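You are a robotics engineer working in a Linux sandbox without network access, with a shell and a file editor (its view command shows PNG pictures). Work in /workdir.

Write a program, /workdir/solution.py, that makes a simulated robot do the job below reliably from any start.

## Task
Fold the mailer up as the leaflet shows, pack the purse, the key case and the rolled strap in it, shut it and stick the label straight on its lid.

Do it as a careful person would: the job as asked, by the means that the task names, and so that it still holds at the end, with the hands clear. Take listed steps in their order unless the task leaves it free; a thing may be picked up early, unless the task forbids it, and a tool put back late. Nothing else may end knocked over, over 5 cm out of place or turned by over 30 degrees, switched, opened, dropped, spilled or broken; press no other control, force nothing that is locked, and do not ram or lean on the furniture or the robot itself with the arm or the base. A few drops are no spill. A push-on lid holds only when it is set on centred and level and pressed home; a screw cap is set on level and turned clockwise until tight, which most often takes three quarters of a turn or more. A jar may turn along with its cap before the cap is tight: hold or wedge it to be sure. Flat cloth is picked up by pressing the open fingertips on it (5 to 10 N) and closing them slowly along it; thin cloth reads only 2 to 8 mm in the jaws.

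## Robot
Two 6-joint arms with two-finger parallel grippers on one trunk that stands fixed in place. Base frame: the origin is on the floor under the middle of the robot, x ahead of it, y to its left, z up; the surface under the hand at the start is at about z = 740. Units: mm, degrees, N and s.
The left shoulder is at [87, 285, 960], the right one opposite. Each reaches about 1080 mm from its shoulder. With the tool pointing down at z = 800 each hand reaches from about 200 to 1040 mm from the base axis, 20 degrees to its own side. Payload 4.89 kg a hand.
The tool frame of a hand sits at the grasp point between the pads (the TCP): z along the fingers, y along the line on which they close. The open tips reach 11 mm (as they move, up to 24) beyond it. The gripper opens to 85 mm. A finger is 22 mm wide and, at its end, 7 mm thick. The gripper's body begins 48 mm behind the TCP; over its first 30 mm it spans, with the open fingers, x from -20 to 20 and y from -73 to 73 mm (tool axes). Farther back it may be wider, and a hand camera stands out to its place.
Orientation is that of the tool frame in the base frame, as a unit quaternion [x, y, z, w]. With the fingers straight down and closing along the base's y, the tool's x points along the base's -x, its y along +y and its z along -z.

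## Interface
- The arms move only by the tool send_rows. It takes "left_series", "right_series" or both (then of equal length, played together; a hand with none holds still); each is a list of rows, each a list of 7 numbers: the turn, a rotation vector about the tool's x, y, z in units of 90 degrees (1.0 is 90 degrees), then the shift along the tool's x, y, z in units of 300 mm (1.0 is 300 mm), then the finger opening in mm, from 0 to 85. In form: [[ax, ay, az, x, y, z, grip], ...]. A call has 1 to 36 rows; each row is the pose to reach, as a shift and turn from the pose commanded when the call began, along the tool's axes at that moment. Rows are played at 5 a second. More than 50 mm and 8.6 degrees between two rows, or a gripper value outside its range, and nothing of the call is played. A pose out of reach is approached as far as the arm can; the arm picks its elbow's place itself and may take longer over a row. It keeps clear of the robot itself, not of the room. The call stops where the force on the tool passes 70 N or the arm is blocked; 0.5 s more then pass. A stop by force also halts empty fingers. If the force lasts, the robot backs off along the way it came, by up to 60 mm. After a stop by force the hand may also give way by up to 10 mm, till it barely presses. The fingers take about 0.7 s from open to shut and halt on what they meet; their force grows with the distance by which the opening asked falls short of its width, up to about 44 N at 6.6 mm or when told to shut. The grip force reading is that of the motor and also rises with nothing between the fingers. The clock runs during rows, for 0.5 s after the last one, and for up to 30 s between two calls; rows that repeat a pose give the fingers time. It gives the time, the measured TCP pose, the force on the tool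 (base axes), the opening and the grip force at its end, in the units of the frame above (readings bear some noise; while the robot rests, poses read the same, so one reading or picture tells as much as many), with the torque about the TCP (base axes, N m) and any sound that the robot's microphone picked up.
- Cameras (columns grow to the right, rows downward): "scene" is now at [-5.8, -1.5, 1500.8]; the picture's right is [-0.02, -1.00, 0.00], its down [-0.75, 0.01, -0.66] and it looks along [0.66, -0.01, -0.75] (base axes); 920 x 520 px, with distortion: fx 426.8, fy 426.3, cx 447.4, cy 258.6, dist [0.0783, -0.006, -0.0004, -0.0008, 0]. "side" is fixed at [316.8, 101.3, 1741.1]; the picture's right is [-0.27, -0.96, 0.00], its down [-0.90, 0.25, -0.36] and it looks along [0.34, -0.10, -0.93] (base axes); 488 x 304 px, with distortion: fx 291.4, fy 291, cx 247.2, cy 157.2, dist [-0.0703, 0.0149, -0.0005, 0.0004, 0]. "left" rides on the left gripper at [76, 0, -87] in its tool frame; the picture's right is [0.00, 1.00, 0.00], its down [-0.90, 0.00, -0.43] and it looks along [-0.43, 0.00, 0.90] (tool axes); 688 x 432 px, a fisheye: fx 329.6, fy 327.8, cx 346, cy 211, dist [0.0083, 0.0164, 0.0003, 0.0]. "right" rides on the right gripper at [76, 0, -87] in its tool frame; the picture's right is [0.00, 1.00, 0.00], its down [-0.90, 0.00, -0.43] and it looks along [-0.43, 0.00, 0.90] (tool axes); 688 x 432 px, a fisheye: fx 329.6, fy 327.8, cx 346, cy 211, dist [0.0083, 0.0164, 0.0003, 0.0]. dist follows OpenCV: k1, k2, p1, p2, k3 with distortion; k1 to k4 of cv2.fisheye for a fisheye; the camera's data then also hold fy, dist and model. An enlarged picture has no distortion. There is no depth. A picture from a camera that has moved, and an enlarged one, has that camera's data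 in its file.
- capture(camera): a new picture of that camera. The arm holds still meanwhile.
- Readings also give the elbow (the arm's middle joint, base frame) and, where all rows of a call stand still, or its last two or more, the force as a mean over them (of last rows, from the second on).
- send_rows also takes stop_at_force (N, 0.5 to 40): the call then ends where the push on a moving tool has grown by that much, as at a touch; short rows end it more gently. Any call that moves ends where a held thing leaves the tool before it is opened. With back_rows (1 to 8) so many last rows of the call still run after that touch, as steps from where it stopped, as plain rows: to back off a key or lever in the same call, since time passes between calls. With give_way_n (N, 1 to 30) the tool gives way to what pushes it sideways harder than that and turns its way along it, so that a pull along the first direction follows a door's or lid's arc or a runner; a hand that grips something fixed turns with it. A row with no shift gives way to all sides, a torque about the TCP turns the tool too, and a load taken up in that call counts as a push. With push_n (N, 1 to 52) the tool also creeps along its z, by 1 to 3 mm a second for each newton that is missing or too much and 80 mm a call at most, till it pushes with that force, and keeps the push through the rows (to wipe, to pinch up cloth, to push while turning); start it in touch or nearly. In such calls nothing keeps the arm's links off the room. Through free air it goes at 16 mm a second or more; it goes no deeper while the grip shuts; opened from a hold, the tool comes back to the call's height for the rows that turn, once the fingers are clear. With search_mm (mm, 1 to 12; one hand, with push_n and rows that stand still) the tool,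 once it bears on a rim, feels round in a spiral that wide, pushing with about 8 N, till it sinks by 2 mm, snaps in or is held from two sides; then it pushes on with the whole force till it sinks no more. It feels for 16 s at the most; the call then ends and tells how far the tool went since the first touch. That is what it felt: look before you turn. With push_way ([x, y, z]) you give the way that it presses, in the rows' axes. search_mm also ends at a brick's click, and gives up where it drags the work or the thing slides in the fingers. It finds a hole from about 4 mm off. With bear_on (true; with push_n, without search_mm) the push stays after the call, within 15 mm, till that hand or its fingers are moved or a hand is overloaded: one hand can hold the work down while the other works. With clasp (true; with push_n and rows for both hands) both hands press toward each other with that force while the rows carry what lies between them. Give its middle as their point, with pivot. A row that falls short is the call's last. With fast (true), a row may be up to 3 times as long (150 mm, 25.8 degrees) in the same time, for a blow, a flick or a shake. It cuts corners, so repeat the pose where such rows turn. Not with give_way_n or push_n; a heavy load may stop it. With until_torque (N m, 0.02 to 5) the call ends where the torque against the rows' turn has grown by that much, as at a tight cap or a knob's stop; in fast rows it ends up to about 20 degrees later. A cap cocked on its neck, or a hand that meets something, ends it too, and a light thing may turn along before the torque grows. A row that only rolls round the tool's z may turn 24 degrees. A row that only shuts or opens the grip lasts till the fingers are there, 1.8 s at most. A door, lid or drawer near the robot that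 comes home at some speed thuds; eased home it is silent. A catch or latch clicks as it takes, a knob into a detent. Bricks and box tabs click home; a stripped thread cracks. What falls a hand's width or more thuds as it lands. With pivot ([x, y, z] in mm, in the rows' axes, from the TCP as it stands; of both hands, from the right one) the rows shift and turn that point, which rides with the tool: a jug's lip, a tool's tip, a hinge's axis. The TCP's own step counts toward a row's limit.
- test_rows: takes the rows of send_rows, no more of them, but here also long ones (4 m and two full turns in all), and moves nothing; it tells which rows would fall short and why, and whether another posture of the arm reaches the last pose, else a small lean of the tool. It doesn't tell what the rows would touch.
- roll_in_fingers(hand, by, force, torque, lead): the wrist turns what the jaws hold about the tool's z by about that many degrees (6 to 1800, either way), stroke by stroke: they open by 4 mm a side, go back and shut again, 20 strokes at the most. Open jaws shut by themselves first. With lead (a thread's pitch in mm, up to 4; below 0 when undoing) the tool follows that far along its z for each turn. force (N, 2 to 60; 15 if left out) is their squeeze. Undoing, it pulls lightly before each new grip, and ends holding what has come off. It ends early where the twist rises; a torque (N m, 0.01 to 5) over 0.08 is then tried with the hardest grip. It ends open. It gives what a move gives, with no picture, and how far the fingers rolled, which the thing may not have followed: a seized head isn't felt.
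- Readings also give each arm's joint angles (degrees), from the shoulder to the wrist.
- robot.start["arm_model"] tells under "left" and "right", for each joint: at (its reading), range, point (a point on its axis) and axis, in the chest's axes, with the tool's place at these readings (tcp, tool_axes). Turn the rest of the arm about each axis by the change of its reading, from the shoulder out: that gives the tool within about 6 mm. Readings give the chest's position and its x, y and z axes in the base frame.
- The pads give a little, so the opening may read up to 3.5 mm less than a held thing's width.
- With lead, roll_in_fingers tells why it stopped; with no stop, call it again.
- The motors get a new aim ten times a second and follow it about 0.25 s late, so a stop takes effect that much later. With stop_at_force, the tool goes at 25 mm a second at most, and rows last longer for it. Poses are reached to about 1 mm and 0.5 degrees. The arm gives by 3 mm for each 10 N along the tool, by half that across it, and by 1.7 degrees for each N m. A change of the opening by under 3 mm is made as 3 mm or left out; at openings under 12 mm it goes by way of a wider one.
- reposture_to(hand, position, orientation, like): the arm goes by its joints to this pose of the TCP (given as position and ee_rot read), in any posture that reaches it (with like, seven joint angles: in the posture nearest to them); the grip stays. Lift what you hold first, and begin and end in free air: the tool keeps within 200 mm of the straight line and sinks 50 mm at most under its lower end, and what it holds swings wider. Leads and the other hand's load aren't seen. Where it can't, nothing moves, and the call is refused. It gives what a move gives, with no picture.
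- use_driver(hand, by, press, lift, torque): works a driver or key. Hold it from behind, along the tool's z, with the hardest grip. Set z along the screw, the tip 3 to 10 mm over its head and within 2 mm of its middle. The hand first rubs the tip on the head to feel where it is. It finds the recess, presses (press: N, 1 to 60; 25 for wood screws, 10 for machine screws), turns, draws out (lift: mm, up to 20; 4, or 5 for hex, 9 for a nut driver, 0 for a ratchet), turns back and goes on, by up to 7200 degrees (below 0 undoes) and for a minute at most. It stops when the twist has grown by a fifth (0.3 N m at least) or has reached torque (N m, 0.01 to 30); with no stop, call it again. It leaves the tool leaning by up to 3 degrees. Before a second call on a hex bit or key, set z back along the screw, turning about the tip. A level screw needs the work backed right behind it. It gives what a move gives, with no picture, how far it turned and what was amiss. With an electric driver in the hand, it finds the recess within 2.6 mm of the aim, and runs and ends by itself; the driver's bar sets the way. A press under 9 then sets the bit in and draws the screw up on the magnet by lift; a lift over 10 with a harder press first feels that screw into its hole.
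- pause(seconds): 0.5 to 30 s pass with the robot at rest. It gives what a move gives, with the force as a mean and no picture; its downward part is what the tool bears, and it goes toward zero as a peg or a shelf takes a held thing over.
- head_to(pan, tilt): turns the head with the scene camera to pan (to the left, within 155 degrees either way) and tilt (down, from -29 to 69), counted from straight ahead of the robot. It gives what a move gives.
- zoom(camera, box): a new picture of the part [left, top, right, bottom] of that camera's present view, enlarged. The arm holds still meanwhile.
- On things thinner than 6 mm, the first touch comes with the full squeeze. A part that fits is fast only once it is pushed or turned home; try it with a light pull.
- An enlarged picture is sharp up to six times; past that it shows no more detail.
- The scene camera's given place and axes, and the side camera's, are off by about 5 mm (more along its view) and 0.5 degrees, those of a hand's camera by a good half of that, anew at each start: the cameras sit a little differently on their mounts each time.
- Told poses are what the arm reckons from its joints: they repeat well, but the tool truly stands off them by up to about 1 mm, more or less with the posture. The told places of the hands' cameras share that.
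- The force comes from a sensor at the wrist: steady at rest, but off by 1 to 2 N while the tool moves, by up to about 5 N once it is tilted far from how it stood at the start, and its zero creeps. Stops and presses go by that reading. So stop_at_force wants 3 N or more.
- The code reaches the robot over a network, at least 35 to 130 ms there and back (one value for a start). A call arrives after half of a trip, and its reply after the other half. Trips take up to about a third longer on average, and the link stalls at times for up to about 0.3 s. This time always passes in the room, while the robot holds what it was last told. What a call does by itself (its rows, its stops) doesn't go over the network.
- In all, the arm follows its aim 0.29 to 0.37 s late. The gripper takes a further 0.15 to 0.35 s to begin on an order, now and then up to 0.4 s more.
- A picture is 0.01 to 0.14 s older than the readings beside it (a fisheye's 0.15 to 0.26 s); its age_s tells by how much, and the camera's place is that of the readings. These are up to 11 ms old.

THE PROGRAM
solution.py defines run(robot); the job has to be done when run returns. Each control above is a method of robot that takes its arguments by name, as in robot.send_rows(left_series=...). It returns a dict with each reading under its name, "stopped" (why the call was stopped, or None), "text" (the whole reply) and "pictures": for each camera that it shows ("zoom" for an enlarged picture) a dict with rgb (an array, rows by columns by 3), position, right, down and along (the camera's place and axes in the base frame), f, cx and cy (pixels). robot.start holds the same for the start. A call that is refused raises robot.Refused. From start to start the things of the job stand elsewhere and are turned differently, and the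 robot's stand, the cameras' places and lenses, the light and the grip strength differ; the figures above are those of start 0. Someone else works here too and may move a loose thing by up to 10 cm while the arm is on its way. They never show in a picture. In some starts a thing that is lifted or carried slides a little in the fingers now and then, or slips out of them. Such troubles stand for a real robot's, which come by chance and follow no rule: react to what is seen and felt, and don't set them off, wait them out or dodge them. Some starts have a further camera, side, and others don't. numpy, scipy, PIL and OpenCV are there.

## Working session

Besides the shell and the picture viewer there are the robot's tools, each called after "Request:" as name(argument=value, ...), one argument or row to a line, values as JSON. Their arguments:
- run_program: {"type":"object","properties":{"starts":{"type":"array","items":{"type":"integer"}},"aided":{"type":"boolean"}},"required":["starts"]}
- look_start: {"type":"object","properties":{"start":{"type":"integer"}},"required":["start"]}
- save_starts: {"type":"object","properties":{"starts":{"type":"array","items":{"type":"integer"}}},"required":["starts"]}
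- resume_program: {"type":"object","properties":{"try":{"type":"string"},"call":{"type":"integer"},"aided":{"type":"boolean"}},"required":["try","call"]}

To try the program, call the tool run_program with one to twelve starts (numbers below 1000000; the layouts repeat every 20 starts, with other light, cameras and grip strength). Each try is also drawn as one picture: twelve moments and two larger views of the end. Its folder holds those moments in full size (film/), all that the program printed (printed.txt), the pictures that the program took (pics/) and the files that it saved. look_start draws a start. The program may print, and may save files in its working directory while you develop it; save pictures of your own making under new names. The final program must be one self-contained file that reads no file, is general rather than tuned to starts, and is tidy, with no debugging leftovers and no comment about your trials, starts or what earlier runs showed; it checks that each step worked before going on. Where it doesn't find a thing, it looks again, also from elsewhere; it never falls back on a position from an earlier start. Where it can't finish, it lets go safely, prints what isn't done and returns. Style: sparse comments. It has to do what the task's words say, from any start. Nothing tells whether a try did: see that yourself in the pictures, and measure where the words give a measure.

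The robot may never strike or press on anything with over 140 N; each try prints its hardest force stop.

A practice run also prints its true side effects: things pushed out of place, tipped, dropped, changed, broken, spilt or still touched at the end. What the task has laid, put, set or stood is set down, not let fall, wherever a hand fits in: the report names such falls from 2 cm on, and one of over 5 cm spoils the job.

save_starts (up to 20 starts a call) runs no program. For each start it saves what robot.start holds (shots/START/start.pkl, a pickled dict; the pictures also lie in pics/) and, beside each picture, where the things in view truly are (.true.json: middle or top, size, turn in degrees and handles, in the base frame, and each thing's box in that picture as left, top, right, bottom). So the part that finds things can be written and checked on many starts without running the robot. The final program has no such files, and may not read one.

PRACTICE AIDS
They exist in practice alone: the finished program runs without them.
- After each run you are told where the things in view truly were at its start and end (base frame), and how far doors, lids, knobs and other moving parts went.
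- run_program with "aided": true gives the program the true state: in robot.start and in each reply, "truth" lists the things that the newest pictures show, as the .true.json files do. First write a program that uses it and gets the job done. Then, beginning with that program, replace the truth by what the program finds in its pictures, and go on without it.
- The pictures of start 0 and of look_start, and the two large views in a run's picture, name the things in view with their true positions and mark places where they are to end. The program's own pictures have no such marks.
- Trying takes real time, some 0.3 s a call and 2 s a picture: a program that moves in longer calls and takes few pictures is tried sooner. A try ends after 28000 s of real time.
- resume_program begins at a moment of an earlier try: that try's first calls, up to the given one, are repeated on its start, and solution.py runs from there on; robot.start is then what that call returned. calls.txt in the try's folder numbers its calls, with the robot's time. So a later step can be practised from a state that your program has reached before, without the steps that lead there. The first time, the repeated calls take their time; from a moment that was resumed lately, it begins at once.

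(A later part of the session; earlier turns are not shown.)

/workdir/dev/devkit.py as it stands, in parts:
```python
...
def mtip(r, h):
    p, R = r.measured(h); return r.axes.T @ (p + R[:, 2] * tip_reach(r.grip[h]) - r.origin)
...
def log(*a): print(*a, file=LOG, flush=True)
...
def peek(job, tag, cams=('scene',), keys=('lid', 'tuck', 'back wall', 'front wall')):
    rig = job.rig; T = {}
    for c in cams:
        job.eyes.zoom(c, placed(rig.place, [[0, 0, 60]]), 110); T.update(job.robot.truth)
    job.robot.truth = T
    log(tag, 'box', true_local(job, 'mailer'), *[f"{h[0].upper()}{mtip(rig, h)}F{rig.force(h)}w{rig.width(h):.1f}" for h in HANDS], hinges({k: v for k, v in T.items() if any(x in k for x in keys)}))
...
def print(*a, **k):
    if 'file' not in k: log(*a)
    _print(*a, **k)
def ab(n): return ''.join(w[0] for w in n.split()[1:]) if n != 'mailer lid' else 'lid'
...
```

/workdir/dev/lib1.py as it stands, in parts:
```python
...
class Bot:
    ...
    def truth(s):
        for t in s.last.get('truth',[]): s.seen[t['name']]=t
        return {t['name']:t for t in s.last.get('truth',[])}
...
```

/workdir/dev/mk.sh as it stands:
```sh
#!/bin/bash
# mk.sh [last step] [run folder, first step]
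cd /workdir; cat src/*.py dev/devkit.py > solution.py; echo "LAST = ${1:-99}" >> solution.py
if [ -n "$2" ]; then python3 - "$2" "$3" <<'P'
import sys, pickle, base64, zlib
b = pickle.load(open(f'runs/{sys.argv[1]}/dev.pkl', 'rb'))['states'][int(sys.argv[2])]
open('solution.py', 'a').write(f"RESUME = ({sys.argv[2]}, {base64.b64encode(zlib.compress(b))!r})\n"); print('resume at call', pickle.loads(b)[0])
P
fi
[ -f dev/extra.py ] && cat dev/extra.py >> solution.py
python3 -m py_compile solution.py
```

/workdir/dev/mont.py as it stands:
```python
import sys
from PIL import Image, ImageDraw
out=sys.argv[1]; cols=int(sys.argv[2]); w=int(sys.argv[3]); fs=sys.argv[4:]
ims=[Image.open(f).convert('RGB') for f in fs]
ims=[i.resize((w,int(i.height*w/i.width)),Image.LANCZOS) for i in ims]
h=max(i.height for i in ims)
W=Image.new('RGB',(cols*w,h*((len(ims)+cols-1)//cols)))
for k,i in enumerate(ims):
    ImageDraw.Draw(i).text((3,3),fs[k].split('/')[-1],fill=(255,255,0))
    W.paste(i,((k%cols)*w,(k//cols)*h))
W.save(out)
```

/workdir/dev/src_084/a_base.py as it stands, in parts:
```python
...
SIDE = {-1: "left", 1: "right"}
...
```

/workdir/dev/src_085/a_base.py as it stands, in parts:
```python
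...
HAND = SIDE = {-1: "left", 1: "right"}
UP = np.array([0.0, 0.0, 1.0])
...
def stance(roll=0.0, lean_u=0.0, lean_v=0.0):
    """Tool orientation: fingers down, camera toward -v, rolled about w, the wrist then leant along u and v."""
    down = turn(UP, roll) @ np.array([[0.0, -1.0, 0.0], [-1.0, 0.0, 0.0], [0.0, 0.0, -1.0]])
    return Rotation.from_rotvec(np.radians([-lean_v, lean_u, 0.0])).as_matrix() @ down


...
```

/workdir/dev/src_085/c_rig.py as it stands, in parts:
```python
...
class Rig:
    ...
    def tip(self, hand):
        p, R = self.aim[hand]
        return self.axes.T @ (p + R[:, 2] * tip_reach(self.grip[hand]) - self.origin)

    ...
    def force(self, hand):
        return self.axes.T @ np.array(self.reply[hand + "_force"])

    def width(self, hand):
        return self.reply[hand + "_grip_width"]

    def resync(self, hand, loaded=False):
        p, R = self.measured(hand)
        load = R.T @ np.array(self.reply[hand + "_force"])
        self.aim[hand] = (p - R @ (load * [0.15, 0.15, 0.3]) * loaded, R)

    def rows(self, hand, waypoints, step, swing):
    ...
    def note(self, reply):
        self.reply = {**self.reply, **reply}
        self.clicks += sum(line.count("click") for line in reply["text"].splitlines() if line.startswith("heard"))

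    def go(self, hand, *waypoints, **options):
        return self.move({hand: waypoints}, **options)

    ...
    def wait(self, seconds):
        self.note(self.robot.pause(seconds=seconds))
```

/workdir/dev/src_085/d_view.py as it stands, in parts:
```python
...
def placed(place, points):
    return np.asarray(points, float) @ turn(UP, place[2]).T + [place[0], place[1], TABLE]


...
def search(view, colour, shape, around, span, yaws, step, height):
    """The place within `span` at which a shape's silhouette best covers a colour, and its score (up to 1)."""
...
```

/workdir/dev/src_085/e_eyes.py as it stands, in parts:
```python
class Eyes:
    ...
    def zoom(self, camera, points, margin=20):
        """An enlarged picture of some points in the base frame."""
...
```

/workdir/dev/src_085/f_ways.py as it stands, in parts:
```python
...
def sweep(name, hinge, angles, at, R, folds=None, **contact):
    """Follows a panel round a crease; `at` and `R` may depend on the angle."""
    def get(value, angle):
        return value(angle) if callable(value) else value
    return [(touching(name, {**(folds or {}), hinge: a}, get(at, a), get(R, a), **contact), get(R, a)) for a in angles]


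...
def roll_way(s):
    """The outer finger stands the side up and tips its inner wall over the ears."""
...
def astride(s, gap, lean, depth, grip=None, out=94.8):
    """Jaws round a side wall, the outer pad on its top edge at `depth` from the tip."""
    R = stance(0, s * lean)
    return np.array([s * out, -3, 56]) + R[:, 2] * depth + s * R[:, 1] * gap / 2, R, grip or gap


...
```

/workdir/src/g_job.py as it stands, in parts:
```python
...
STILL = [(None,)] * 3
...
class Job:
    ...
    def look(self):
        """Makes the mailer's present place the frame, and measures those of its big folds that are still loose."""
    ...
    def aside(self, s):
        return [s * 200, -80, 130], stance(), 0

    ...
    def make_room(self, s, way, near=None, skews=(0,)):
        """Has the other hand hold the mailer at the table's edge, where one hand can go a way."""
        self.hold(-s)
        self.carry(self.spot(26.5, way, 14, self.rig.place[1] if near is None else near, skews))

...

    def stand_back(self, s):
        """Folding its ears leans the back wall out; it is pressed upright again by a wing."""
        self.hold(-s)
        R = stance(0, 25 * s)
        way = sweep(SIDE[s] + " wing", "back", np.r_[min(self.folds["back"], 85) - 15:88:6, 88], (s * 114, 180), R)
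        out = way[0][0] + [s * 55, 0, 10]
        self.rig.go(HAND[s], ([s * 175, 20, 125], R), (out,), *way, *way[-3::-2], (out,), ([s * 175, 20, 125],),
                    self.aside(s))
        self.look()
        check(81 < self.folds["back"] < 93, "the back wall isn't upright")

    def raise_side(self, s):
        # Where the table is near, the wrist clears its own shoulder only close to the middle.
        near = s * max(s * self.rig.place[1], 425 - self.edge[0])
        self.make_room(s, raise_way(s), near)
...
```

Request:
resume_program(
  try="087_start394011",
  call=94,
  aided=true,
)

```text
start 394011: the program ran to its end; ended at 292 s after 19 calls; force stops 0; side effects: parcel front is still touched; parcel right roll is still touched; parcel right inner is still touched; picture: runs/088_start394011/film.png
truly, at the start (base frame, mm): mailer middle [639.0, 181.0, 741.0], turned -127.0 degrees; purse middle [747.0, 443.0, 758.0], turned 96.0 degrees; mailer inside top [642.0, 179.0, 743.0], turned -127.0 degrees; key case middle [662.0, 443.0, 758.0], turned 85.0 degrees; rolled strap middle [577.0, 444.0, 759.0], turned -90.0 degrees; label middle [596.0, -219.0, 815.0], turned -103.0 degrees; order board middle [662.0, 443.0, 744.0], turned 90.0 degrees; mailer right inner wall middle [530.0, 35.0, 741.0], turned to 0.0 degrees (shut 90.0, open 0.0); label feeder middle [655.0, -232.0, 777.0], turned -103.0 degrees; mailer right wall top middle [548.0, 59.0, 741.0], turned to 0.0 degrees (shut 90.0, open 0.0); mailer right back ear middle [635.0, 42.0, 741.0], turned to 0.0 degrees (shut 90.0, open 0.0); mailer left front ear middle [642.0, 320.0, 741.0], turned to -0.0 degrees (shut 90.0, open 0.0); mailer right outer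 wall middle [566.0, 84.0, 741.0], turned to -0.0 degrees (shut 90.0, open 0.0); mailer right lid wing middle [708.0, 2.0, 741.0], turned to 0.0 degrees (shut 90.0, open 0.0); mailer front wall middle [574.0, 229.0, 741.0], turned to 0.0 degrees (shut 90.0, open 0.0); mailer right front ear middle [506.0, 138.0, 741.0], turned to -0.0 degrees (shut 90.0, open 0.0)
truly, at the end (base frame, mm): mailer middle [513.0, 60.0, 741.0], turned -90.0 degrees; purse middle [747.0, 443.0, 758.0], turned 96.0 degrees; mailer inside top [517.0, 60.0, 743.0], turned -90.0 degrees; key case middle [662.0, 443.0, 758.0], turned 85.0 degrees; rolled strap middle [577.0, 444.0, 759.0], turned -90.0 degrees; label middle [596.0, -219.0, 815.0], turned -103.0 degrees; mailer right wall top middle [513.0, -30.0, 796.0], turned to 93.8 degrees (shut 90.0, open 0.0); mailer right inner wall middle [513.0, -27.0, 769.0], turned to 86.6 degrees (shut 90.0, open 0.0); mailer left front ear middle [482.0, 152.0, 768.0], turned to 84.4 degrees (shut 90.0, open 0.0); mailer right outer wall middle [513.0, -33.0, 769.0], turned to 90.4 degrees (shut 90.0, open 0.0); mailer front wall middle [459.0, 60.0, 769.0], turned to 89.7 degrees (shut 90.0, open 0.0); mailer right back ear middle [544.0, -30.0, 768.0], turned to 90.0 degrees (shut 90.0, open 0.0); mailer right front ear middle [482.0, -30.0, 768.0], turned to 90.0 degrees (shut 90.0, open 0.0); mailer right lid wing middle [570.0, -42.0, 850.0], turned to 0.1 degrees (shut 90.0, open 0.0); mailer left outer wall middle [513.0, 175.0, 758.0], turned to 36.2 degrees (shut 90.0, open 0.0); mailer left back ear middle [544.0, 151.0, 768.0], turned to 85.7 degrees (shut 90.0, open 0.0)
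truly, parts that move: mailer right inner wall turns from 90 (shut) to 0 (open) degrees: 0 at the start, 0 to 113.2 on the way, 86.6 at the end; mailer right wall top turns from 90 (shut) to 0 (open) degrees: 0 at the start, 0 to 93.8 on the way, 93.8 at the end; mailer right back ear turns from 90 (shut) to 0 (open) degrees: 0 at the start, -29.8 to 90 on the way, 90 at the end; mailer left front ear turns from 90 (shut) to 0 (open) degrees: -0 at the start, -23.8 to 86.9 on the way, 84.4 at the end; mailer right outer wall turns from 90 (shut) to 0 (open) degrees: -0 at the start, -0.1 to 90.4 on the way, 90.4 at the end; mailer right lid wing turns from 90 (shut) to 0 (open) degrees: 0 at the start, 0 to 0.1 on the way, 0.1 at the end; mailer front wall turns from 90 (shut) to 0 (open) degrees: 0 at the start, 0 to 144.8 on the way, 89.7 at the end; mailer right front ear turns from 90 (shut) to 0 (open) degrees: -0 at the start, -23.8 to 90 on the way, 90 at the end
```

```bash
cd /workdir && cat runs/088_start394011/log.txt | cut -c1-200; cd runs/088_start394011/pics; python3 ../../../dev/mont.py /workdir/pics/m.png 4 420 $(ls *zoom.png | sed -n '3,8p;11,12p')
```

```text
== 11 roll in the right side call 94 t266
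rolled [79.  -5.8 57. ]F[0.3 0.2 3.1]w55.3 c0 fw=89.8 rbe=90.0 rfe=90.0 riw=26.0 row=90.4 rwt=67.9
astride [91.6 -2.9 25.6]F[-4.4 -1.1 11.8]w20.3 c0 fw=89.7 rbe=90.0 rfe=90.0 riw=98.8 row=90.4 rwt=72.4
pinched [90.3 -3.1 31.1]F[3.  0.3 0. ]w9.1 c0 fw=91.6 rbe=89.7 rfe=89.6 riw=113.2 row=90.1 rwt=66.7
down [90.2 -2.5  7.8]F[ 4.4 -0.2  9.8]w9.1 c0 fw=89.8 rbe=89.5 rfe=89.5 riw=108.6 row=90.0 rwt=71.5
off [89.6 -3.6 80.8]F[-0.6 -0.2 -0.7]w23.9 c0 fw=89.8 rbe=89.5 rfe=89.5 riw=108.1 row=89.8 rwt=70.8
    #111 > heard: click, click
pressed [84.1 -0.2 55. ]F[-0.1 -4.7 20. ]w0.0 c2 fw=89.7 rbe=90.0 rfe=90.0 riw=86.6 row=90.4 rwt=93.8
```

View /workdir/pics/m.png

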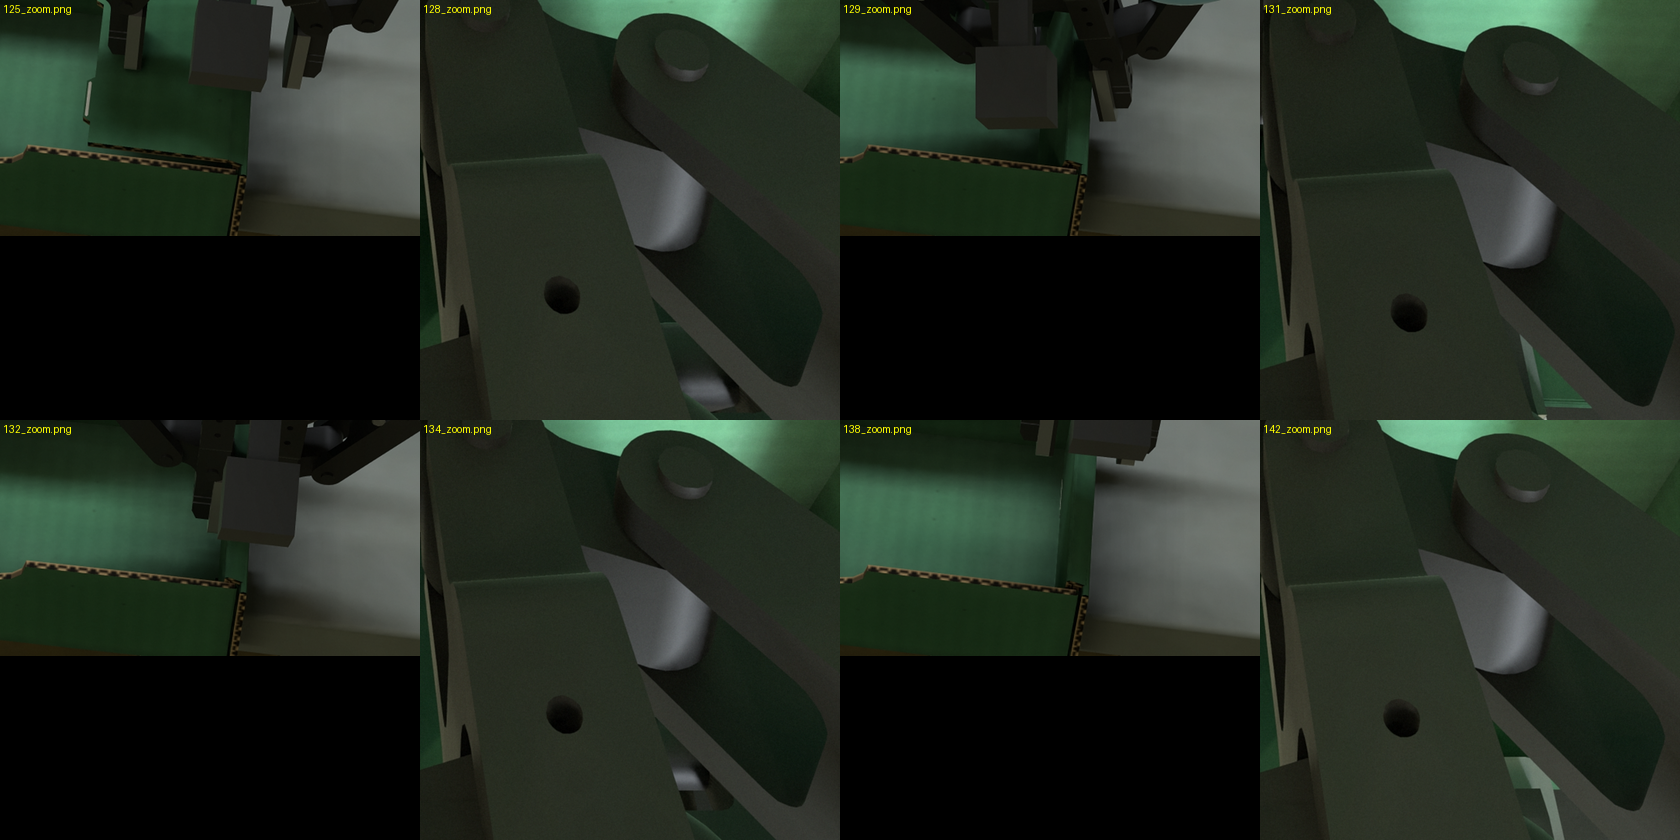

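```bash
cd /workdir && cat > dev/extra.py <<'E'

def pk(job, tag, s=1):
    rig = job.rig
    job.eyes.zoom('scene', placed(rig.place, [[s * 40, 0, 25]]), 90); T = dict(job.robot.truth)
    h = HAND[s]
    log(tag, f"{mtip(rig, h)}F{rig.force(h)}w{rig.width(h):.1f} c{rig.clicks}", ' '.join(f"{ab(n)}={t['now']:.1f}" for n, t in sorted(T.items()) if 'now' in t and ('left' not in n) and 'lid' not in n and 'tuck' not in n))
def roll_in(self, s):
    rig, hand = self.rig, HAND[s]
    self.make_room(s, roll_way(s))
    rig.go(hand, *roll_way(s))
    rig.go(hand, astride(s, 44, -3, 10, out=97), astride(s, 36, -7, 22, out=96), astride(s, 26, -12, 32),
           astride(s, 17.5, -14, 35), (None,), step=5, swing=3)
    rig.go(hand, astride(s, 13, 0, 30), astride(s, 13, 0, 24), astride(s, 9.5, 0, 24, 7), *STILL[1:],
           step=5, swing=3)
    rig.go(hand, astride(s, 9.5, 0, 53, 7), step=3)
    rig.go(hand, astride(s, 9.5, 0, 46, 7), astride(s, 9.5, 0, 46, 24), (None,), astride(s, 9.5, 0, -25, 24))
    rig.go(hand, ([s * 86, 0, 75], stance(), 0), ([s * 86, 0, 61],), (None,))
    for n in (20, 26, 32, 38, 45):
        rig.go(hand, *STILL * (10 if n == 20 else 5), push_n=n, push_way=-UP); pk(self, f'pressed {n}')
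        if rig.clicks: break
    rig.go(hand, (rig.tip(hand) + UP * 40,), self.aside(s)); pk(self, 'off')
Job.roll_in = roll_in
E
dev/mk.sh 11 087_start394011 11
```

```text
resume at call 94
```

Request:
resume_program(
  try="087_start394011",
  call=94,
  aided=true,
)

```text
start 394011: the program ran to its end; ended at 293 s after 10 calls; force stops 0; side effects: parcel front is still touched; picture: runs/089_start394011/film.png
truly, at the start (base frame, mm): mailer middle [639.0, 181.0, 741.0], turned -127.0 degrees; purse middle [747.0, 443.0, 758.0], turned 96.0 degrees; mailer inside top [642.0, 179.0, 743.0], turned -127.0 degrees; key case middle [662.0, 443.0, 758.0], turned 85.0 degrees; rolled strap middle [577.0, 444.0, 759.0], turned -90.0 degrees; label middle [596.0, -219.0, 815.0], turned -103.0 degrees; order board middle [662.0, 443.0, 744.0], turned 90.0 degrees; mailer right inner wall middle [530.0, 35.0, 741.0], turned to 0.0 degrees (shut 90.0, open 0.0); label feeder middle [655.0, -232.0, 777.0], turned -103.0 degrees; mailer right wall top middle [548.0, 59.0, 741.0], turned to 0.0 degrees (shut 90.0, open 0.0); mailer right back ear middle [635.0, 42.0, 741.0], turned to 0.0 degrees (shut 90.0, open 0.0); mailer left front ear middle [642.0, 320.0, 741.0], turned to -0.0 degrees (shut 90.0, open 0.0); mailer right outer wall middle [566.0, 84.0, 741.0], turned to -0.0 degrees (shut 90.0, open 0.0); mailer right lid wing middle [708.0, 2.0, 741.0], turned to 0.0 degrees (shut 90.0, open 0.0); mailer front wall middle [574.0, 229.0, 741.0], turned to 0.0 degrees (shut 90.0, open 0.0); mailer right front ear middle [506.0, 138.0, 741.0], turned to -0.0 degrees (shut 90.0, open 0.0)
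truly, at the end (base frame, mm): mailer middle [512.0, 60.0, 742.0], turned -90.0 degrees; purse middle [747.0, 443.0, 758.0], turned 96.0 degrees; mailer inside top [516.0, 60.0, 743.0], turned -90.0 degrees; key case middle [662.0, 443.0, 758.0], turned 85.0 degrees; rolled strap middle [577.0, 444.0, 759.0], turned -90.0 degrees; label middle [596.0, -219.0, 815.0], turned -103.0 degrees; mailer left front ear middle [482.0, 152.0, 768.0], turned to 84.7 degrees (shut 90.0, open 0.0); mailer front wall middle [458.0, 60.0, 769.0], turned to 90.0 degrees (shut 90.0, open 0.0); mailer left outer wall middle [513.0, 175.0, 758.0], turned to 36.2 degrees (shut 90.0, open 0.0); mailer left back ear middle [544.0, 151.0, 769.0], turned to 85.7 degrees (shut 90.0, open 0.0); mailer left wall top middle [513.0, 200.0, 776.0], turned to 1.2 degrees (shut 90.0, open 0.0); mailer back wall middle [567.0, 60.0, 769.0], turned to 88.0 degrees (shut 90.0, open 0.0); mailer left inner wall middle [513.0, 224.0, 795.0], turned to 1.3 degrees (shut 90.0, open 0.0); mailer lid middle [570.0, 60.0, 849.0], turned to 0.4 degrees (shut 90.0, open 0.0); mailer left lid wing middle [570.0, 162.0, 850.0], turned to 0.5 degrees (shut 90.0, open 0.0); mailer right front ear middle [482.0, -30.0, 768.0], turned to 89.5 degrees (shut 90.0, open 0.0)
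truly, parts that move: mailer right inner wall turns from 90 (shut) to 0 (open) degrees: 0 at the start, 0 to 113.9 on the way, 90.8 at the end; mailer right wall top turns from 90 (shut) to 0 (open) degrees: 0 at the start, 0 to 88.9 on the way, 88.9 at the end; mailer right back ear turns from 90 (shut) to 0 (open) degrees: 0 at the start, 0 to 90 on the way, 89.4 at the end; mailer left front ear turns from 90 (shut) to 0 (open) degrees: -0 at the start, -0 to 86.9 on the way, 84.7 at the end; mailer right outer wall turns from 90 (shut) to 0 (open) degrees: -0 at the start, -0 to 90.4 on the way, 89.5 at the end; mailer right lid wing turns from 90 (shut) to 0 (open) degrees: 0 at the start, 0 to 0.1 on the way, 0.1 at the end; mailer front wall turns from 90 (shut) to 0 (open) degrees: 0 at the start, 0 to 91.6 on the way, 90 at the end; mailer right front ear turns from 90 (shut) to 0 (open) degrees: -0 at the start, -0 to 90 on the way, 89.5 at the end
```

```bash
cd /workdir && cat runs/089_start394011/log.txt | cut -c1-200; cut -c1-120 runs/089_start394011/moves.txt
```

```text
== 11 roll in the right side call 94 t266
    #101 > heard: click, click
pressed 20 [82.3 -0.2 51.7]F[-7.4 -2.5 20.1]w0.0 c2 fw=89.7 rbe=89.4 rfe=89.5 riw=90.8 row=89.5 rwt=88.9
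off [201.6 -80.1 128.7]F[-0.5  0.4 -0.3]w0.0 c2 bw=88.0 fw=90.0 rfe=89.5
#95 t271 roll_in:1504 R[79. -6. 57.]F[0.5 0.1 3.1]w55.3
#96 t274 roll_in:1505 R[92. -3. 25.]F[-3.7 -1.1 11.6]w19.9
#97 t278 roll_in:1507 R[90. -3. 31.]F[ 2.3  0.6 -3.3]w9.1
#98 t281 roll_in:1509 R[90. -2.  9.]F[ 4.4 -0.4 12.5]w9.1
#99 t283 roll_in:1510 R[90. -3. 81.]F[ 0.  -0.2 -0.5]w23.9
#100 t284 roll_in:1511 R[85.  0. 61.]F[ 0.1 -0.3  0.5]w0.0
#101 t291 roll_in:1513 R[82. -0. 52.]F[-7.4 -2.5 20.1]w0.0
#103 t293 roll_in:1515 R[202. -80. 129.]F[-0.5  0.4 -0.3]w0.0
```

```bash
cd /workdir && python3 - <<'E'
s=open('dev/extra.py').read()
i=s.index('def roll_in')
s=s[:i]+'''def roll_in(self, s):
    rig, hand = self.rig, HAND[s]
    rig.note(self.robot.start); rig.grip[hand] = 0; rig.resync(hand, loaded=True)
    pk(self, 'before')
    for n in (26, 32, 38, 45):
        rig.go(hand, *STILL * 4, push_n=n, push_way=-UP); pk(self, f'pressed {n}')
        if rig.clicks: break
    rig.go(hand, (rig.tip(hand) + UP * 40,), self.aside(s)); pk(self, 'off')
Job.roll_in = roll_in
'''
open('dev/extra.py','w').write(s)
E
dev/mk.sh 11 087_start394011 11
```

```text
resume at call 94
```

Request:
resume_program(
  try="087_start394011",
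  call=101,
  aided=true,
)

```text
start 394011: the program ran to its end; ended at 307 s after 11 calls; force stops 0; side effects: parcel front is still touched; picture: runs/090_start394011/film.png
truly, at the start (base frame, mm): mailer middle [639.0, 181.0, 741.0], turned -127.0 degrees; purse middle [747.0, 443.0, 758.0], turned 96.0 degrees; mailer inside top [642.0, 179.0, 743.0], turned -127.0 degrees; key case middle [662.0, 443.0, 758.0], turned 85.0 degrees; rolled strap middle [577.0, 444.0, 759.0], turned -90.0 degrees; label middle [596.0, -219.0, 815.0], turned -103.0 degrees; order board middle [662.0, 443.0, 744.0], turned 90.0 degrees; mailer right inner wall middle [530.0, 35.0, 741.0], turned to 0.0 degrees (shut 90.0, open 0.0); label feeder middle [655.0, -232.0, 777.0], turned -103.0 degrees; mailer right wall top middle [548.0, 59.0, 741.0], turned to 0.0 degrees (shut 90.0, open 0.0); mailer right back ear middle [635.0, 42.0, 741.0], turned to 0.0 degrees (shut 90.0, open 0.0); mailer left front ear middle [642.0, 320.0, 741.0], turned to -0.0 degrees (shut 90.0, open 0.0); mailer right outer wall middle [566.0, 84.0, 741.0], turned to -0.0 degrees (shut 90.0, open 0.0); mailer right lid wing middle [708.0, 2.0, 741.0], turned to 0.0 degrees (shut 90.0, open 0.0); mailer front wall middle [574.0, 229.0, 741.0], turned to 0.0 degrees (shut 90.0, open 0.0); mailer right front ear middle [506.0, 138.0, 741.0], turned to -0.0 degrees (shut 90.0, open 0.0)
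truly, at the end (base frame, mm): mailer middle [513.0, 59.0, 742.0], turned -90.0 degrees; purse middle [747.0, 443.0, 758.0], turned 96.0 degrees; mailer inside top [517.0, 59.0, 743.0], turned -90.0 degrees; key case middle [662.0, 443.0, 758.0], turned 85.0 degrees; rolled strap middle [577.0, 444.0, 759.0], turned -90.0 degrees; label middle [596.0, -219.0, 815.0], turned -103.0 degrees; mailer left front ear middle [482.0, 152.0, 768.0], turned to 84.4 degrees (shut 90.0, open 0.0); mailer front wall middle [458.0, 60.0, 769.0], turned to 89.8 degrees (shut 90.0, open 0.0); mailer left outer wall middle [513.0, 175.0, 758.0], turned to 36.1 degrees (shut 90.0, open 0.0); mailer left back ear middle [545.0, 151.0, 769.0], turned to 85.7 degrees (shut 90.0, open 0.0); mailer left wall top middle [513.0, 200.0, 776.0], turned to 1.2 degrees (shut 90.0, open 0.0); mailer back wall middle [569.0, 59.0, 769.0], turned to 86.0 degrees (shut 90.0, open 0.0); mailer left inner wall middle [513.0, 224.0, 795.0], turned to 1.3 degrees (shut 90.0, open 0.0); mailer lid middle [574.0, 59.0, 849.0], turned to 0.4 degrees (shut 90.0, open 0.0); mailer left lid wing middle [574.0, 161.0, 850.0], turned to 0.5 degrees (shut 90.0, open 0.0); mailer right front ear middle [482.0, -32.0, 768.0], turned to 86.1 degrees (shut 90.0, open 0.0)
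truly, parts that move: mailer right inner wall turns from 90 (shut) to 0 (open) degrees: 0 at the start, 0 to 117 on the way, 90.5 at the end; mailer right wall top turns from 90 (shut) to 0 (open) degrees: 0 at the start, 0 to 71.5 on the way, 31.8 at the end; mailer right back ear turns from 90 (shut) to 0 (open) degrees: 0 at the start, 0 to 106.3 on the way, 106.3 at the end; mailer left front ear turns from 90 (shut) to 0 (open) degrees: -0 at the start, -0 to 86.9 on the way, 84.4 at the end; mailer right outer wall turns from 90 (shut) to 0 (open) degrees: -0 at the start, -0 to 90.4 on the way, 50.2 at the end; mailer right lid wing turns from 90 (shut) to 0 (open) degrees: 0 at the start, 0 to 0.1 on the way, 0.1 at the end; mailer front wall turns from 90 (shut) to 0 (open) degrees: 0 at the start, 0 to 91.6 on the way, 89.8 at the end; mailer right front ear turns from 90 (shut) to 0 (open) degrees: -0 at the start, -0 to 98.4 on the way, 86.1 at the end
```

```bash
cd /workdir && cat runs/090_start394011/log.txt | cut -c1-200; cd runs/090_start394011/pics; python3 ../../../dev/mont.py /workdir/pics/m.png 2 700 $(ls *zoom.png | sed -n '1p;$p')
```

```text
== 11 roll in the right side call 94 t266
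before [84.   0.2 58.5]F[-2.8 -2.3 19.2]w0.0 c0 fw=89.7 rbe=91.9 rfe=85.8 riw=81.9 row=47.0 rwt=40.4
pressed 26 [83.1  0.2 57.7]F[-1.7 -4.5 27.8]w0.0 c0 fw=89.7 rbe=95.1 rfe=85.9 riw=84.7 row=48.2 rwt=37.8
pressed 32 [82.7  0.3 57.5]F[-1.7 -5.6 32.5]w0.0 c0 fw=89.6 rbe=98.5 rfe=88.8 riw=86.7 row=48.8 rwt=35.7
pressed 38 [82.5  0.5 57.4]F[-3.3 -6.7 37.2]w0.0 c0 fw=89.7 rbe=101.1 rfe=91.4 riw=88.4 row=49.3 rwt=34.0
pressed 45 [82.1  0.7 57.3]F[-2.8 -6.1 46.1]w0.0 c0 fw=89.7 rbe=106.3 rfe=98.4 riw=90.5 row=50.2 rwt=31.8
off [201.7 -81.8 126. ]F[-0.3  0.4  0.1]w0.0 c0 bw=86.0 fw=89.8 rfe=86.1
```

View /workdir/pics/m.png

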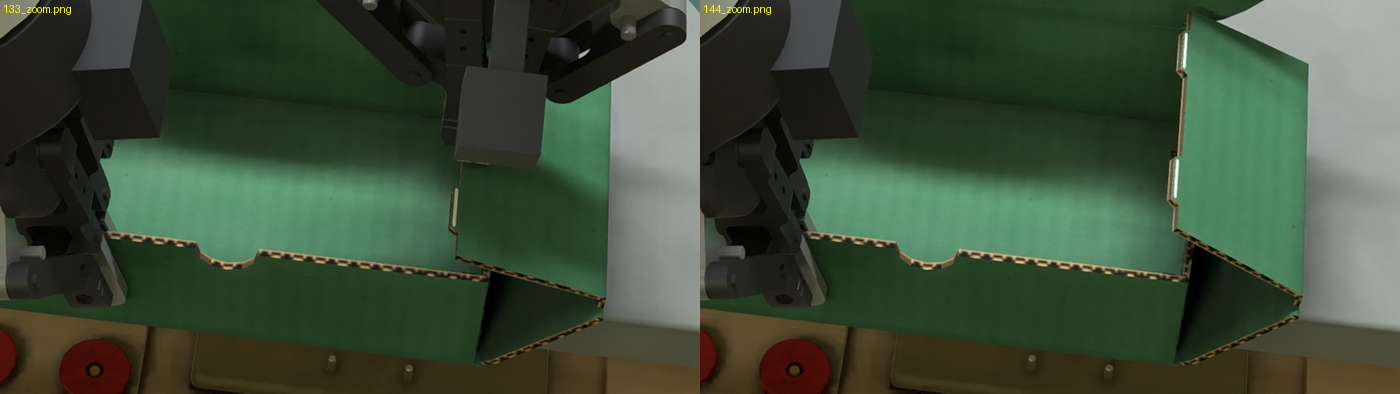

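```bash
cd /workdir; python3 - <<'E'
s=open('dev/extra.py').read()
i=s.index('def roll_in')
s=s[:i]+'''def roll_in(self, s):
    rig, hand = self.rig, HAND[s]
    self.make_room(s, roll_way(s))
    rig.go(hand, *roll_way(s))
    rig.go(hand, astride(s, 44, -3, 10, out=97), astride(s, 36, -7, 22, out=96), astride(s, 26, -12, 32),
           astride(s, 17.5, -14, 35), (None,), step=5, swing=3)
    for grip in (7, 6, 5, 4, 3):
        rig.go(hand, astride(s, 13, 0, 30), astride(s, 13, 0, 24), astride(s, 9.5, 0, 24, grip), *STILL[1:],
               step=5, swing=3)
        rig.go(hand, astride(s, 9.5, 0, 53, grip), step=3); pk(self, f'down {grip}')
        if rig.clicks: break
        rig.go(hand, astride(s, 9.5, 0, 46, grip), astride(s, 13, 0, 46), (None,))
Job.roll_in = roll_in
'''
open('dev/extra.py','w').write(s)
E
dev/mk.sh 11 087_start394011 11
```

```text
resume at call 94
```

Request:
resume_program(
  try="087_start394011",
  call=94,
  aided=true,
)

```text
start 394011: the program ran to its end; ended at 281 s after 5 calls; force stops 0; side effects: parcel front is still touched; parcel right side is still touched; parcel right inner is still touched; picture: runs/091_start394011/film.png
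truly, at the start (base frame, mm): mailer middle [639.0, 181.0, 741.0], turned -127.0 degrees; purse middle [747.0, 443.0, 758.0], turned 96.0 degrees; mailer inside top [642.0, 179.0, 743.0], turned -127.0 degrees; key case middle [662.0, 443.0, 758.0], turned 85.0 degrees; rolled strap middle [577.0, 444.0, 759.0], turned -90.0 degrees; label middle [596.0, -219.0, 815.0], turned -103.0 degrees; order board middle [662.0, 443.0, 744.0], turned 90.0 degrees; mailer right inner wall middle [530.0, 35.0, 741.0], turned to 0.0 degrees (shut 90.0, open 0.0); label feeder middle [655.0, -232.0, 777.0], turned -103.0 degrees; mailer right wall top middle [548.0, 59.0, 741.0], turned to 0.0 degrees (shut 90.0, open 0.0); mailer right back ear middle [635.0, 42.0, 741.0], turned to 0.0 degrees (shut 90.0, open 0.0); mailer left front ear middle [642.0, 320.0, 741.0], turned to -0.0 degrees (shut 90.0, open 0.0); mailer right outer wall middle [566.0, 84.0, 741.0], turned to -0.0 degrees (shut 90.0, open 0.0); mailer right lid wing middle [708.0, 2.0, 741.0], turned to 0.0 degrees (shut 90.0, open 0.0); mailer front wall middle [574.0, 229.0, 741.0], turned to 0.0 degrees (shut 90.0, open 0.0); mailer right front ear middle [506.0, 138.0, 741.0], turned to -0.0 degrees (shut 90.0, open 0.0)
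truly, at the end (base frame, mm): mailer middle [513.0, 61.0, 742.0], turned -90.0 degrees; purse middle [747.0, 443.0, 758.0], turned 96.0 degrees; mailer inside top [517.0, 61.0, 743.0], turned -90.0 degrees; key case middle [662.0, 443.0, 758.0], turned 85.0 degrees; rolled strap middle [577.0, 444.0, 759.0], turned -90.0 degrees; label middle [596.0, -219.0, 815.0], turned -103.0 degrees; mailer right inner wall middle [513.0, -26.0, 771.0], turned to 101.2 degrees (shut 90.0, open 0.0); mailer right outer wall middle [513.0, -33.0, 769.0], turned to 90.0 degrees (shut 90.0, open 0.0); mailer right wall top middle [513.0, -29.0, 797.0], turned to 79.2 degrees (shut 90.0, open 0.0); mailer right front ear middle [483.0, -30.0, 768.0], turned to 89.5 degrees (shut 90.0, open 0.0); mailer left front ear middle [482.0, 153.0, 768.0], turned to 84.6 degrees (shut 90.0, open 0.0); mailer front wall middle [459.0, 60.0, 769.0], turned to 89.9 degrees (shut 90.0, open 0.0); mailer left outer wall middle [512.0, 176.0, 758.0], turned to 36.2 degrees (shut 90.0, open 0.0); mailer left back ear middle [544.0, 152.0, 769.0], turned to 85.7 degrees (shut 90.0, open 0.0); mailer right lid wing middle [571.0, -41.0, 850.0], turned to 0.1 degrees (shut 90.0, open 0.0); mailer left wall top middle [512.0, 201.0, 776.0], turned to 1.3 degrees (shut 90.0, open 0.0)
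truly, parts that move: mailer right inner wall turns from 90 (shut) to 0 (open) degrees: 0 at the start, 0 to 113.3 on the way, 101.2 at the end; mailer right wall top turns from 90 (shut) to 0 (open) degrees: 0 at the start, 0 to 79.2 on the way, 79.2 at the end; mailer right back ear turns from 90 (shut) to 0 (open) degrees: 0 at the start, 0 to 90 on the way, 89.5 at the end; mailer left front ear turns from 90 (shut) to 0 (open) degrees: -0 at the start, -0 to 86.8 on the way, 84.6 at the end; mailer right outer wall turns from 90 (shut) to 0 (open) degrees: -0 at the start, -0 to 90.4 on the way, 90 at the end; mailer right lid wing turns from 90 (shut) to 0 (open) degrees: 0 at the start, 0 to 0.1 on the way, 0.1 at the end; mailer front wall turns from 90 (shut) to 0 (open) degrees: 0 at the start, 0 to 91.5 on the way, 89.9 at the end; mailer right front ear turns from 90 (shut) to 0 (open) degrees: -0 at the start, -0 to 90 on the way, 89.5 at the end
```

```bash
cd /workdir && cat runs/091_start394011/log.txt | cut -c1-200; cut -c1-120 runs/091_start394011/moves.txt
```

```text
== 11 roll in the right side call 94 t266
    #98 > heard: click, click
down 7 [90.4 -2.3  7.6]F[ 4.6 -0.1 11.2]w9.7 c2 fw=89.9 rbe=89.5 rfe=89.5 riw=101.2 row=90.0 rwt=79.2
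#95 t271 roll_in:1504 R[79. -6. 57.]F[0.7 0.3 3.2]w55.3
#96 t274 roll_in:1505 R[91. -2. 26.]F[-3.9 -1.8 14.5]w19.9
#97 t277 roll_in:1508 R[90. -3. 30.]F[ 2.5  0.5 -3.6]w9.1
#98 t281 roll_in:1510 R[90. -2.  8.]F[ 4.6 -0.1 11.2]w9.7
```

```bash
cd /workdir && python3 - <<'E'
s=open('dev/extra.py').read()
i=s.index('def roll_in')
s=s[:i]+'''def roll_in(self, s):
    rig, hand = self.rig, HAND[s]
    rig.note(self.robot.start); rig.grip[hand] = 7; rig.aim[hand] = rig.rows(hand, [astride(s, 9.5, 0, 53, 7)], 44, 8)[-1][:2]
    pk(self, 'before')
    last = 7
    for grip in (6, 5, 4, 3):
        rig.go(hand, astride(s, 9.5, 0, 46, last), astride(s, 13, 0, 46), (None,))
        rig.go(hand, astride(s, 13, 0, 30), astride(s, 13, 0, 24), astride(s, 9.5, 0, 24, grip), *STILL[1:],
               step=5, swing=3); pk(self, f'pinch {grip}')
        rig.go(hand, astride(s, 9.5, 0, 53, grip), step=3); pk(self, f'down {grip} {rig.reply["right_gripper_force"]}')
        last = grip
Job.roll_in = roll_in
'''
open('dev/extra.py','w').write(s)
E
dev/mk.sh 11 087_start394011 11
```

```text
resume at call 94
```

Request:
resume_program(
  try="087_start394011",
  call=98,
  aided=true,
)

```text
start 394011: the program ran to its end; ended at 312 s after 21 calls; force stops 0; side effects: parcel front is still touched; parcel right side is still touched; parcel right inner is still touched; picture: runs/092_start394011/film.png
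truly, at the start (base frame, mm): mailer middle [639.0, 181.0, 741.0], turned -127.0 degrees; purse middle [747.0, 443.0, 758.0], turned 96.0 degrees; mailer inside top [642.0, 179.0, 743.0], turned -127.0 degrees; key case middle [662.0, 443.0, 758.0], turned 85.0 degrees; rolled strap middle [577.0, 444.0, 759.0], turned -90.0 degrees; label middle [596.0, -219.0, 815.0], turned -103.0 degrees; order board middle [662.0, 443.0, 744.0], turned 90.0 degrees; mailer right inner wall middle [530.0, 35.0, 741.0], turned to 0.0 degrees (shut 90.0, open 0.0); label feeder middle [655.0, -232.0, 777.0], turned -103.0 degrees; mailer right wall top middle [548.0, 59.0, 741.0], turned to 0.0 degrees (shut 90.0, open 0.0); mailer right back ear middle [635.0, 42.0, 741.0], turned to 0.0 degrees (shut 90.0, open 0.0); mailer left front ear middle [642.0, 320.0, 741.0], turned to -0.0 degrees (shut 90.0, open 0.0); mailer right outer wall middle [566.0, 84.0, 741.0], turned to -0.0 degrees (shut 90.0, open 0.0); mailer right lid wing middle [708.0, 2.0, 741.0], turned to 0.0 degrees (shut 90.0, open 0.0); mailer front wall middle [574.0, 229.0, 741.0], turned to 0.0 degrees (shut 90.0, open 0.0); mailer right front ear middle [506.0, 138.0, 741.0], turned to -0.0 degrees (shut 90.0, open 0.0)
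truly, at the end (base frame, mm): mailer middle [513.0, 62.0, 741.0], turned -89.0 degrees; purse middle [747.0, 443.0, 758.0], turned 96.0 degrees; mailer inside top [517.0, 62.0, 743.0], turned -89.0 degrees; key case middle [662.0, 443.0, 758.0], turned 85.0 degrees; rolled strap middle [577.0, 444.0, 759.0], turned -90.0 degrees; label middle [596.0, -219.0, 815.0], turned -103.0 degrees; mailer right inner wall middle [514.0, -25.0, 772.0], turned to 113.9 degrees (shut 90.0, open 0.0); mailer right outer wall middle [514.0, -31.0, 769.0], turned to 90.3 degrees (shut 90.0, open 0.0); mailer right wall top middle [514.0, -28.0, 798.0], turned to 66.0 degrees (shut 90.0, open 0.0); mailer right front ear middle [484.0, -29.0, 768.0], turned to 89.8 degrees (shut 90.0, open 0.0); mailer left front ear middle [482.0, 153.0, 768.0], turned to 84.5 degrees (shut 90.0, open 0.0); mailer front wall middle [459.0, 61.0, 769.0], turned to 89.8 degrees (shut 90.0, open 0.0); mailer left outer wall middle [512.0, 177.0, 758.0], turned to 36.0 degrees (shut 90.0, open 0.0); mailer right lid wing middle [584.0, -40.0, 849.0], turned to 0.1 degrees (shut 90.0, open 0.0); mailer left back ear middle [547.0, 154.0, 771.0], turned to 85.7 degrees (shut 90.0, open 0.0); mailer left wall top middle [512.0, 202.0, 776.0], turned to 1.2 degrees (shut 90.0, open 0.0)
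truly, parts that move: mailer right inner wall turns from 90 (shut) to 0 (open) degrees: 0 at the start, 0 to 119.4 on the way, 113.9 at the end; mailer right wall top turns from 90 (shut) to 0 (open) degrees: 0 at the start, 0 to 71.5 on the way, 66 at the end; mailer right back ear turns from 90 (shut) to 0 (open) degrees: 0 at the start, 0 to 90 on the way, 89.8 at the end; mailer left front ear turns from 90 (shut) to 0 (open) degrees: -0 at the start, -0 to 87 on the way, 84.5 at the end; mailer right outer wall turns from 90 (shut) to 0 (open) degrees: -0 at the start, -0 to 90.4 on the way, 90.3 at the end; mailer right lid wing turns from 90 (shut) to 0 (open) degrees: 0 at the start, 0 to 0.1 on the way, 0.1 at the end; mailer front wall turns from 90 (shut) to 0 (open) degrees: 0 at the start, 0 to 91.6 on the way, 89.8 at the end; mailer right front ear turns from 90 (shut) to 0 (open) degrees: -0 at the start, -0 to 90 on the way, 89.8 at the end
```

```bash
cd /workdir && cat runs/092_start394011/log.txt | cut -c1-200
```

```text
== 11 roll in the right side call 94 t266
before [89.9 -2.3 10.2]F[ 5.8 -0.5 15.9]w9.1 c0 fw=89.8 rbe=89.8 rfe=89.8 riw=108.6 row=90.3 rwt=71.5
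pinch 6 [90.6 -3.4 30.1]F[ 2.6 -0.3 -5.1]w9.7 c0 fw=91.6 rbe=89.8 rfe=89.7 riw=116.6 row=90.3 rwt=63.1
down 6 14.8 [89.5 -1.5 14.6]F[ 4.1 -1.7 24.3]w9.7 c0 fw=89.7 rbe=89.8 rfe=89.8 riw=111.7 row=90.3 rwt=68.3
pinch 5 [90.7 -3.4 29.8]F[ 3.6  0.6 -6.1]w10.4 c0 fw=91.6 rbe=89.8 rfe=89.8 riw=117.4 row=90.3 rwt=61.9
down 5 14.7 [89.6 -2.  12.7]F[ 7.3 -1.9 22.2]w9.1 c0 fw=89.8 rbe=89.9 rfe=89.8 riw=114.3 row=90.4 rwt=65.6
pinch 4 [90.7 -3.8 29.8]F[ 2.8  0.5 -6.8]w10.1 c0 fw=91.6 rbe=89.9 rfe=89.9 riw=118.8 row=90.4 rwt=60.7
down 4 18.3 [89.7 -2.2 15.3]F[ 4.8 -3.3 27.5]w9.1 c0 fw=89.8 rbe=89.8 rfe=89.8 riw=114.3 row=90.3 rwt=65.5
pinch 3 [90.8 -3.5 29.7]F[ 2.2  0.2 -6.8]w9.7 c0 fw=91.6 rbe=89.9 rfe=89.9 riw=119.4 row=90.4 rwt=60.1
down 3 21.6 [89.4 -1.9 17.4]F[ 6.  -5.1 32.3]w9.7 c0 fw=89.8 rbe=89.8 rfe=89.8 riw=113.9 row=90.3 rwt=65.9
```

```bash
cd /workdir; python3 - <<'E'
import glob,re
from collections import Counter
C=Counter()
for d in sorted(glob.glob('runs/0[78]*')):
    try: M=open(d+'/moves.txt').read().split('\n'); T=open(d+'/log.txt').read()
    except: continue
    if d[5:8]>'087': continue
    clicks={int(n) for n in re.findall(r'#(\d+) > heard: click',T)}
    L=[l for l in M if ' roll_in:' in l]
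    for l in L:
        m=re.search(r'#(\d+) .*roll_in:\d+ ([LR])\[([^\]]*)\]',l)
        if not m: continue
        z=float(m.group(3).split()[2])
        if z<17.5 and 'w9' in l or z<17.5 and 'w10' in l: C[m.group(2),int(m.group(1)) in clicks]+=1
print(C)
E
python3 - <<'E'
s=open('/workdir/dev/extra.py').read()
i=s.index('def roll_in')
s=s[:i]+'''def stand_back(self, s):
    self.hold(-s)
    R = stance(0, 25 * s)
    for end, hold in ((92, 0), (92, 5), (96, 0), (96, 5), (100, 5)):
        way = sweep(SIDE[s] + " wing", "back", np.r_[min(self.folds["back"], 85) - 15:end:6, end], (s * 114, 180), R)
        out = way[0][0] + [s * 55, 0, 10]
        self.rig.go(HAND[s], ([s * 175, 20, 125], R), (out,), *way, (None,), (None,))
        if hold: self.rig.wait(hold)
        peek(self, f'at {end} {hold}', keys=('mailer',)); log('    tilt', self.robot.truth['mailer'].get('tilt'))
        self.rig.go(HAND[s], *way[-3::-2], (out,), ([s * 175, 20, 125],), self.aside(s))
        self.look()
    self.rig.wait(30); self.look()
Job.stand_back = stand_back
'''
open('/workdir/dev/extra.py','w').write(s)
E
dev/mk.sh 8 087_start394011 8
```

```text
Counter({('R', True): 44, ('L', True): 41, ('R', False): 7, ('L', False): 4})
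resume at call 82
```

Request:
resume_program(
  try="087_start394011",
  call=82,
  aided=true,
)

```text
start 394011: the program ran to its end; ended at 314 s after 25 calls; force stops 0; side effects: parcel front is still touched; picture: runs/093_start394011/film.png
truly, at the start (base frame, mm): mailer middle [639.0, 181.0, 741.0], turned -127.0 degrees; purse middle [747.0, 443.0, 758.0], turned 96.0 degrees; mailer inside top [642.0, 179.0, 743.0], turned -127.0 degrees; key case middle [662.0, 443.0, 758.0], turned 85.0 degrees; rolled strap middle [577.0, 444.0, 759.0], turned -90.0 degrees; label middle [596.0, -219.0, 815.0], turned -103.0 degrees; order board middle [662.0, 443.0, 744.0], turned 90.0 degrees; mailer right inner wall middle [530.0, 35.0, 741.0], turned to 0.0 degrees (shut 90.0, open 0.0); label feeder middle [655.0, -232.0, 777.0], turned -103.0 degrees; mailer right wall top middle [548.0, 59.0, 741.0], turned to 0.0 degrees (shut 90.0, open 0.0); mailer right back ear middle [635.0, 42.0, 741.0], turned to 0.0 degrees (shut 90.0, open 0.0); mailer left front ear middle [642.0, 320.0, 741.0], turned to -0.0 degrees (shut 90.0, open 0.0); mailer right outer wall middle [566.0, 84.0, 741.0], turned to -0.0 degrees (shut 90.0, open 0.0); mailer right lid wing middle [708.0, 2.0, 741.0], turned to 0.0 degrees (shut 90.0, open 0.0); mailer front wall middle [574.0, 229.0, 741.0], turned to 0.0 degrees (shut 90.0, open 0.0); mailer right front ear middle [506.0, 138.0, 741.0], turned to -0.0 degrees (shut 90.0, open 0.0)
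truly, at the end (base frame, mm): mailer middle [512.0, 114.0, 742.0], turned -90.0 degrees; purse middle [747.0, 443.0, 758.0], turned 96.0 degrees; mailer inside top [516.0, 114.0, 743.0], turned -90.0 degrees; key case middle [662.0, 443.0, 758.0], turned 85.0 degrees; rolled strap middle [577.0, 444.0, 759.0], turned -90.0 degrees; label middle [596.0, -219.0, 815.0], turned -103.0 degrees; mailer front wall middle [458.0, 114.0, 769.0], turned to 89.8 degrees (shut 90.0, open 0.0); mailer right front ear middle [481.0, 21.0, 768.0], turned to 81.4 degrees (shut 90.0, open 0.0); mailer right back ear middle [545.0, 23.0, 770.0], turned to 85.6 degrees (shut 90.0, open 0.0); mailer right outer wall middle [512.0, -7.0, 742.0], turned to 0.0 degrees (shut 90.0, open 0.0); mailer back wall middle [569.0, 114.0, 769.0], turned to 84.4 degrees (shut 90.0, open 0.0); mailer right wall top middle [512.0, -37.0, 742.0], turned to 0.5 degrees (shut 90.0, open 0.0); mailer lid middle [576.0, 114.0, 849.0], turned to 1.1 degrees (shut 90.0, open 0.0); mailer right lid wing middle [576.0, 12.0, 849.0], turned to 0.1 degrees (shut 90.0, open 0.0); mailer left front ear middle [481.0, 207.0, 768.0], turned to 82.8 degrees (shut 90.0, open 0.0); mailer right inner wall middle [512.0, -68.0, 742.0], turned to -0.0 degrees (shut 90.0, open 0.0)
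truly, parts that move: mailer right inner wall turns from 90 (shut) to 0 (open) degrees: 0 at the start, 0 to 0 on the way, -0 at the end; mailer right wall top turns from 90 (shut) to 0 (open) degrees: 0 at the start, 0 to 0.7 on the way, 0.5 at the end; mailer right back ear turns from 90 (shut) to 0 (open) degrees: 0 at the start, -29.8 to 85.8 on the way, 85.6 at the end; mailer left front ear turns from 90 (shut) to 0 (open) degrees: -0 at the start, -23.8 to 82.9 on the way, 82.8 at the end; mailer right outer wall turns from 90 (shut) to 0 (open) degrees: -0 at the start, -0.1 to 0.6 on the way, 0 at the end; mailer right lid wing turns from 90 (shut) to 0 (open) degrees: 0 at the start, 0 to 0.1 on the way, 0.1 at the end; mailer front wall turns from 90 (shut) to 0 (open) degrees: 0 at the start, 0 to 144.8 on the way, 89.8 at the end; mailer right front ear turns from 90 (shut) to 0 (open) degrees: -0 at the start, -23.8 to 81.6 on the way, 81.4 at the end
```

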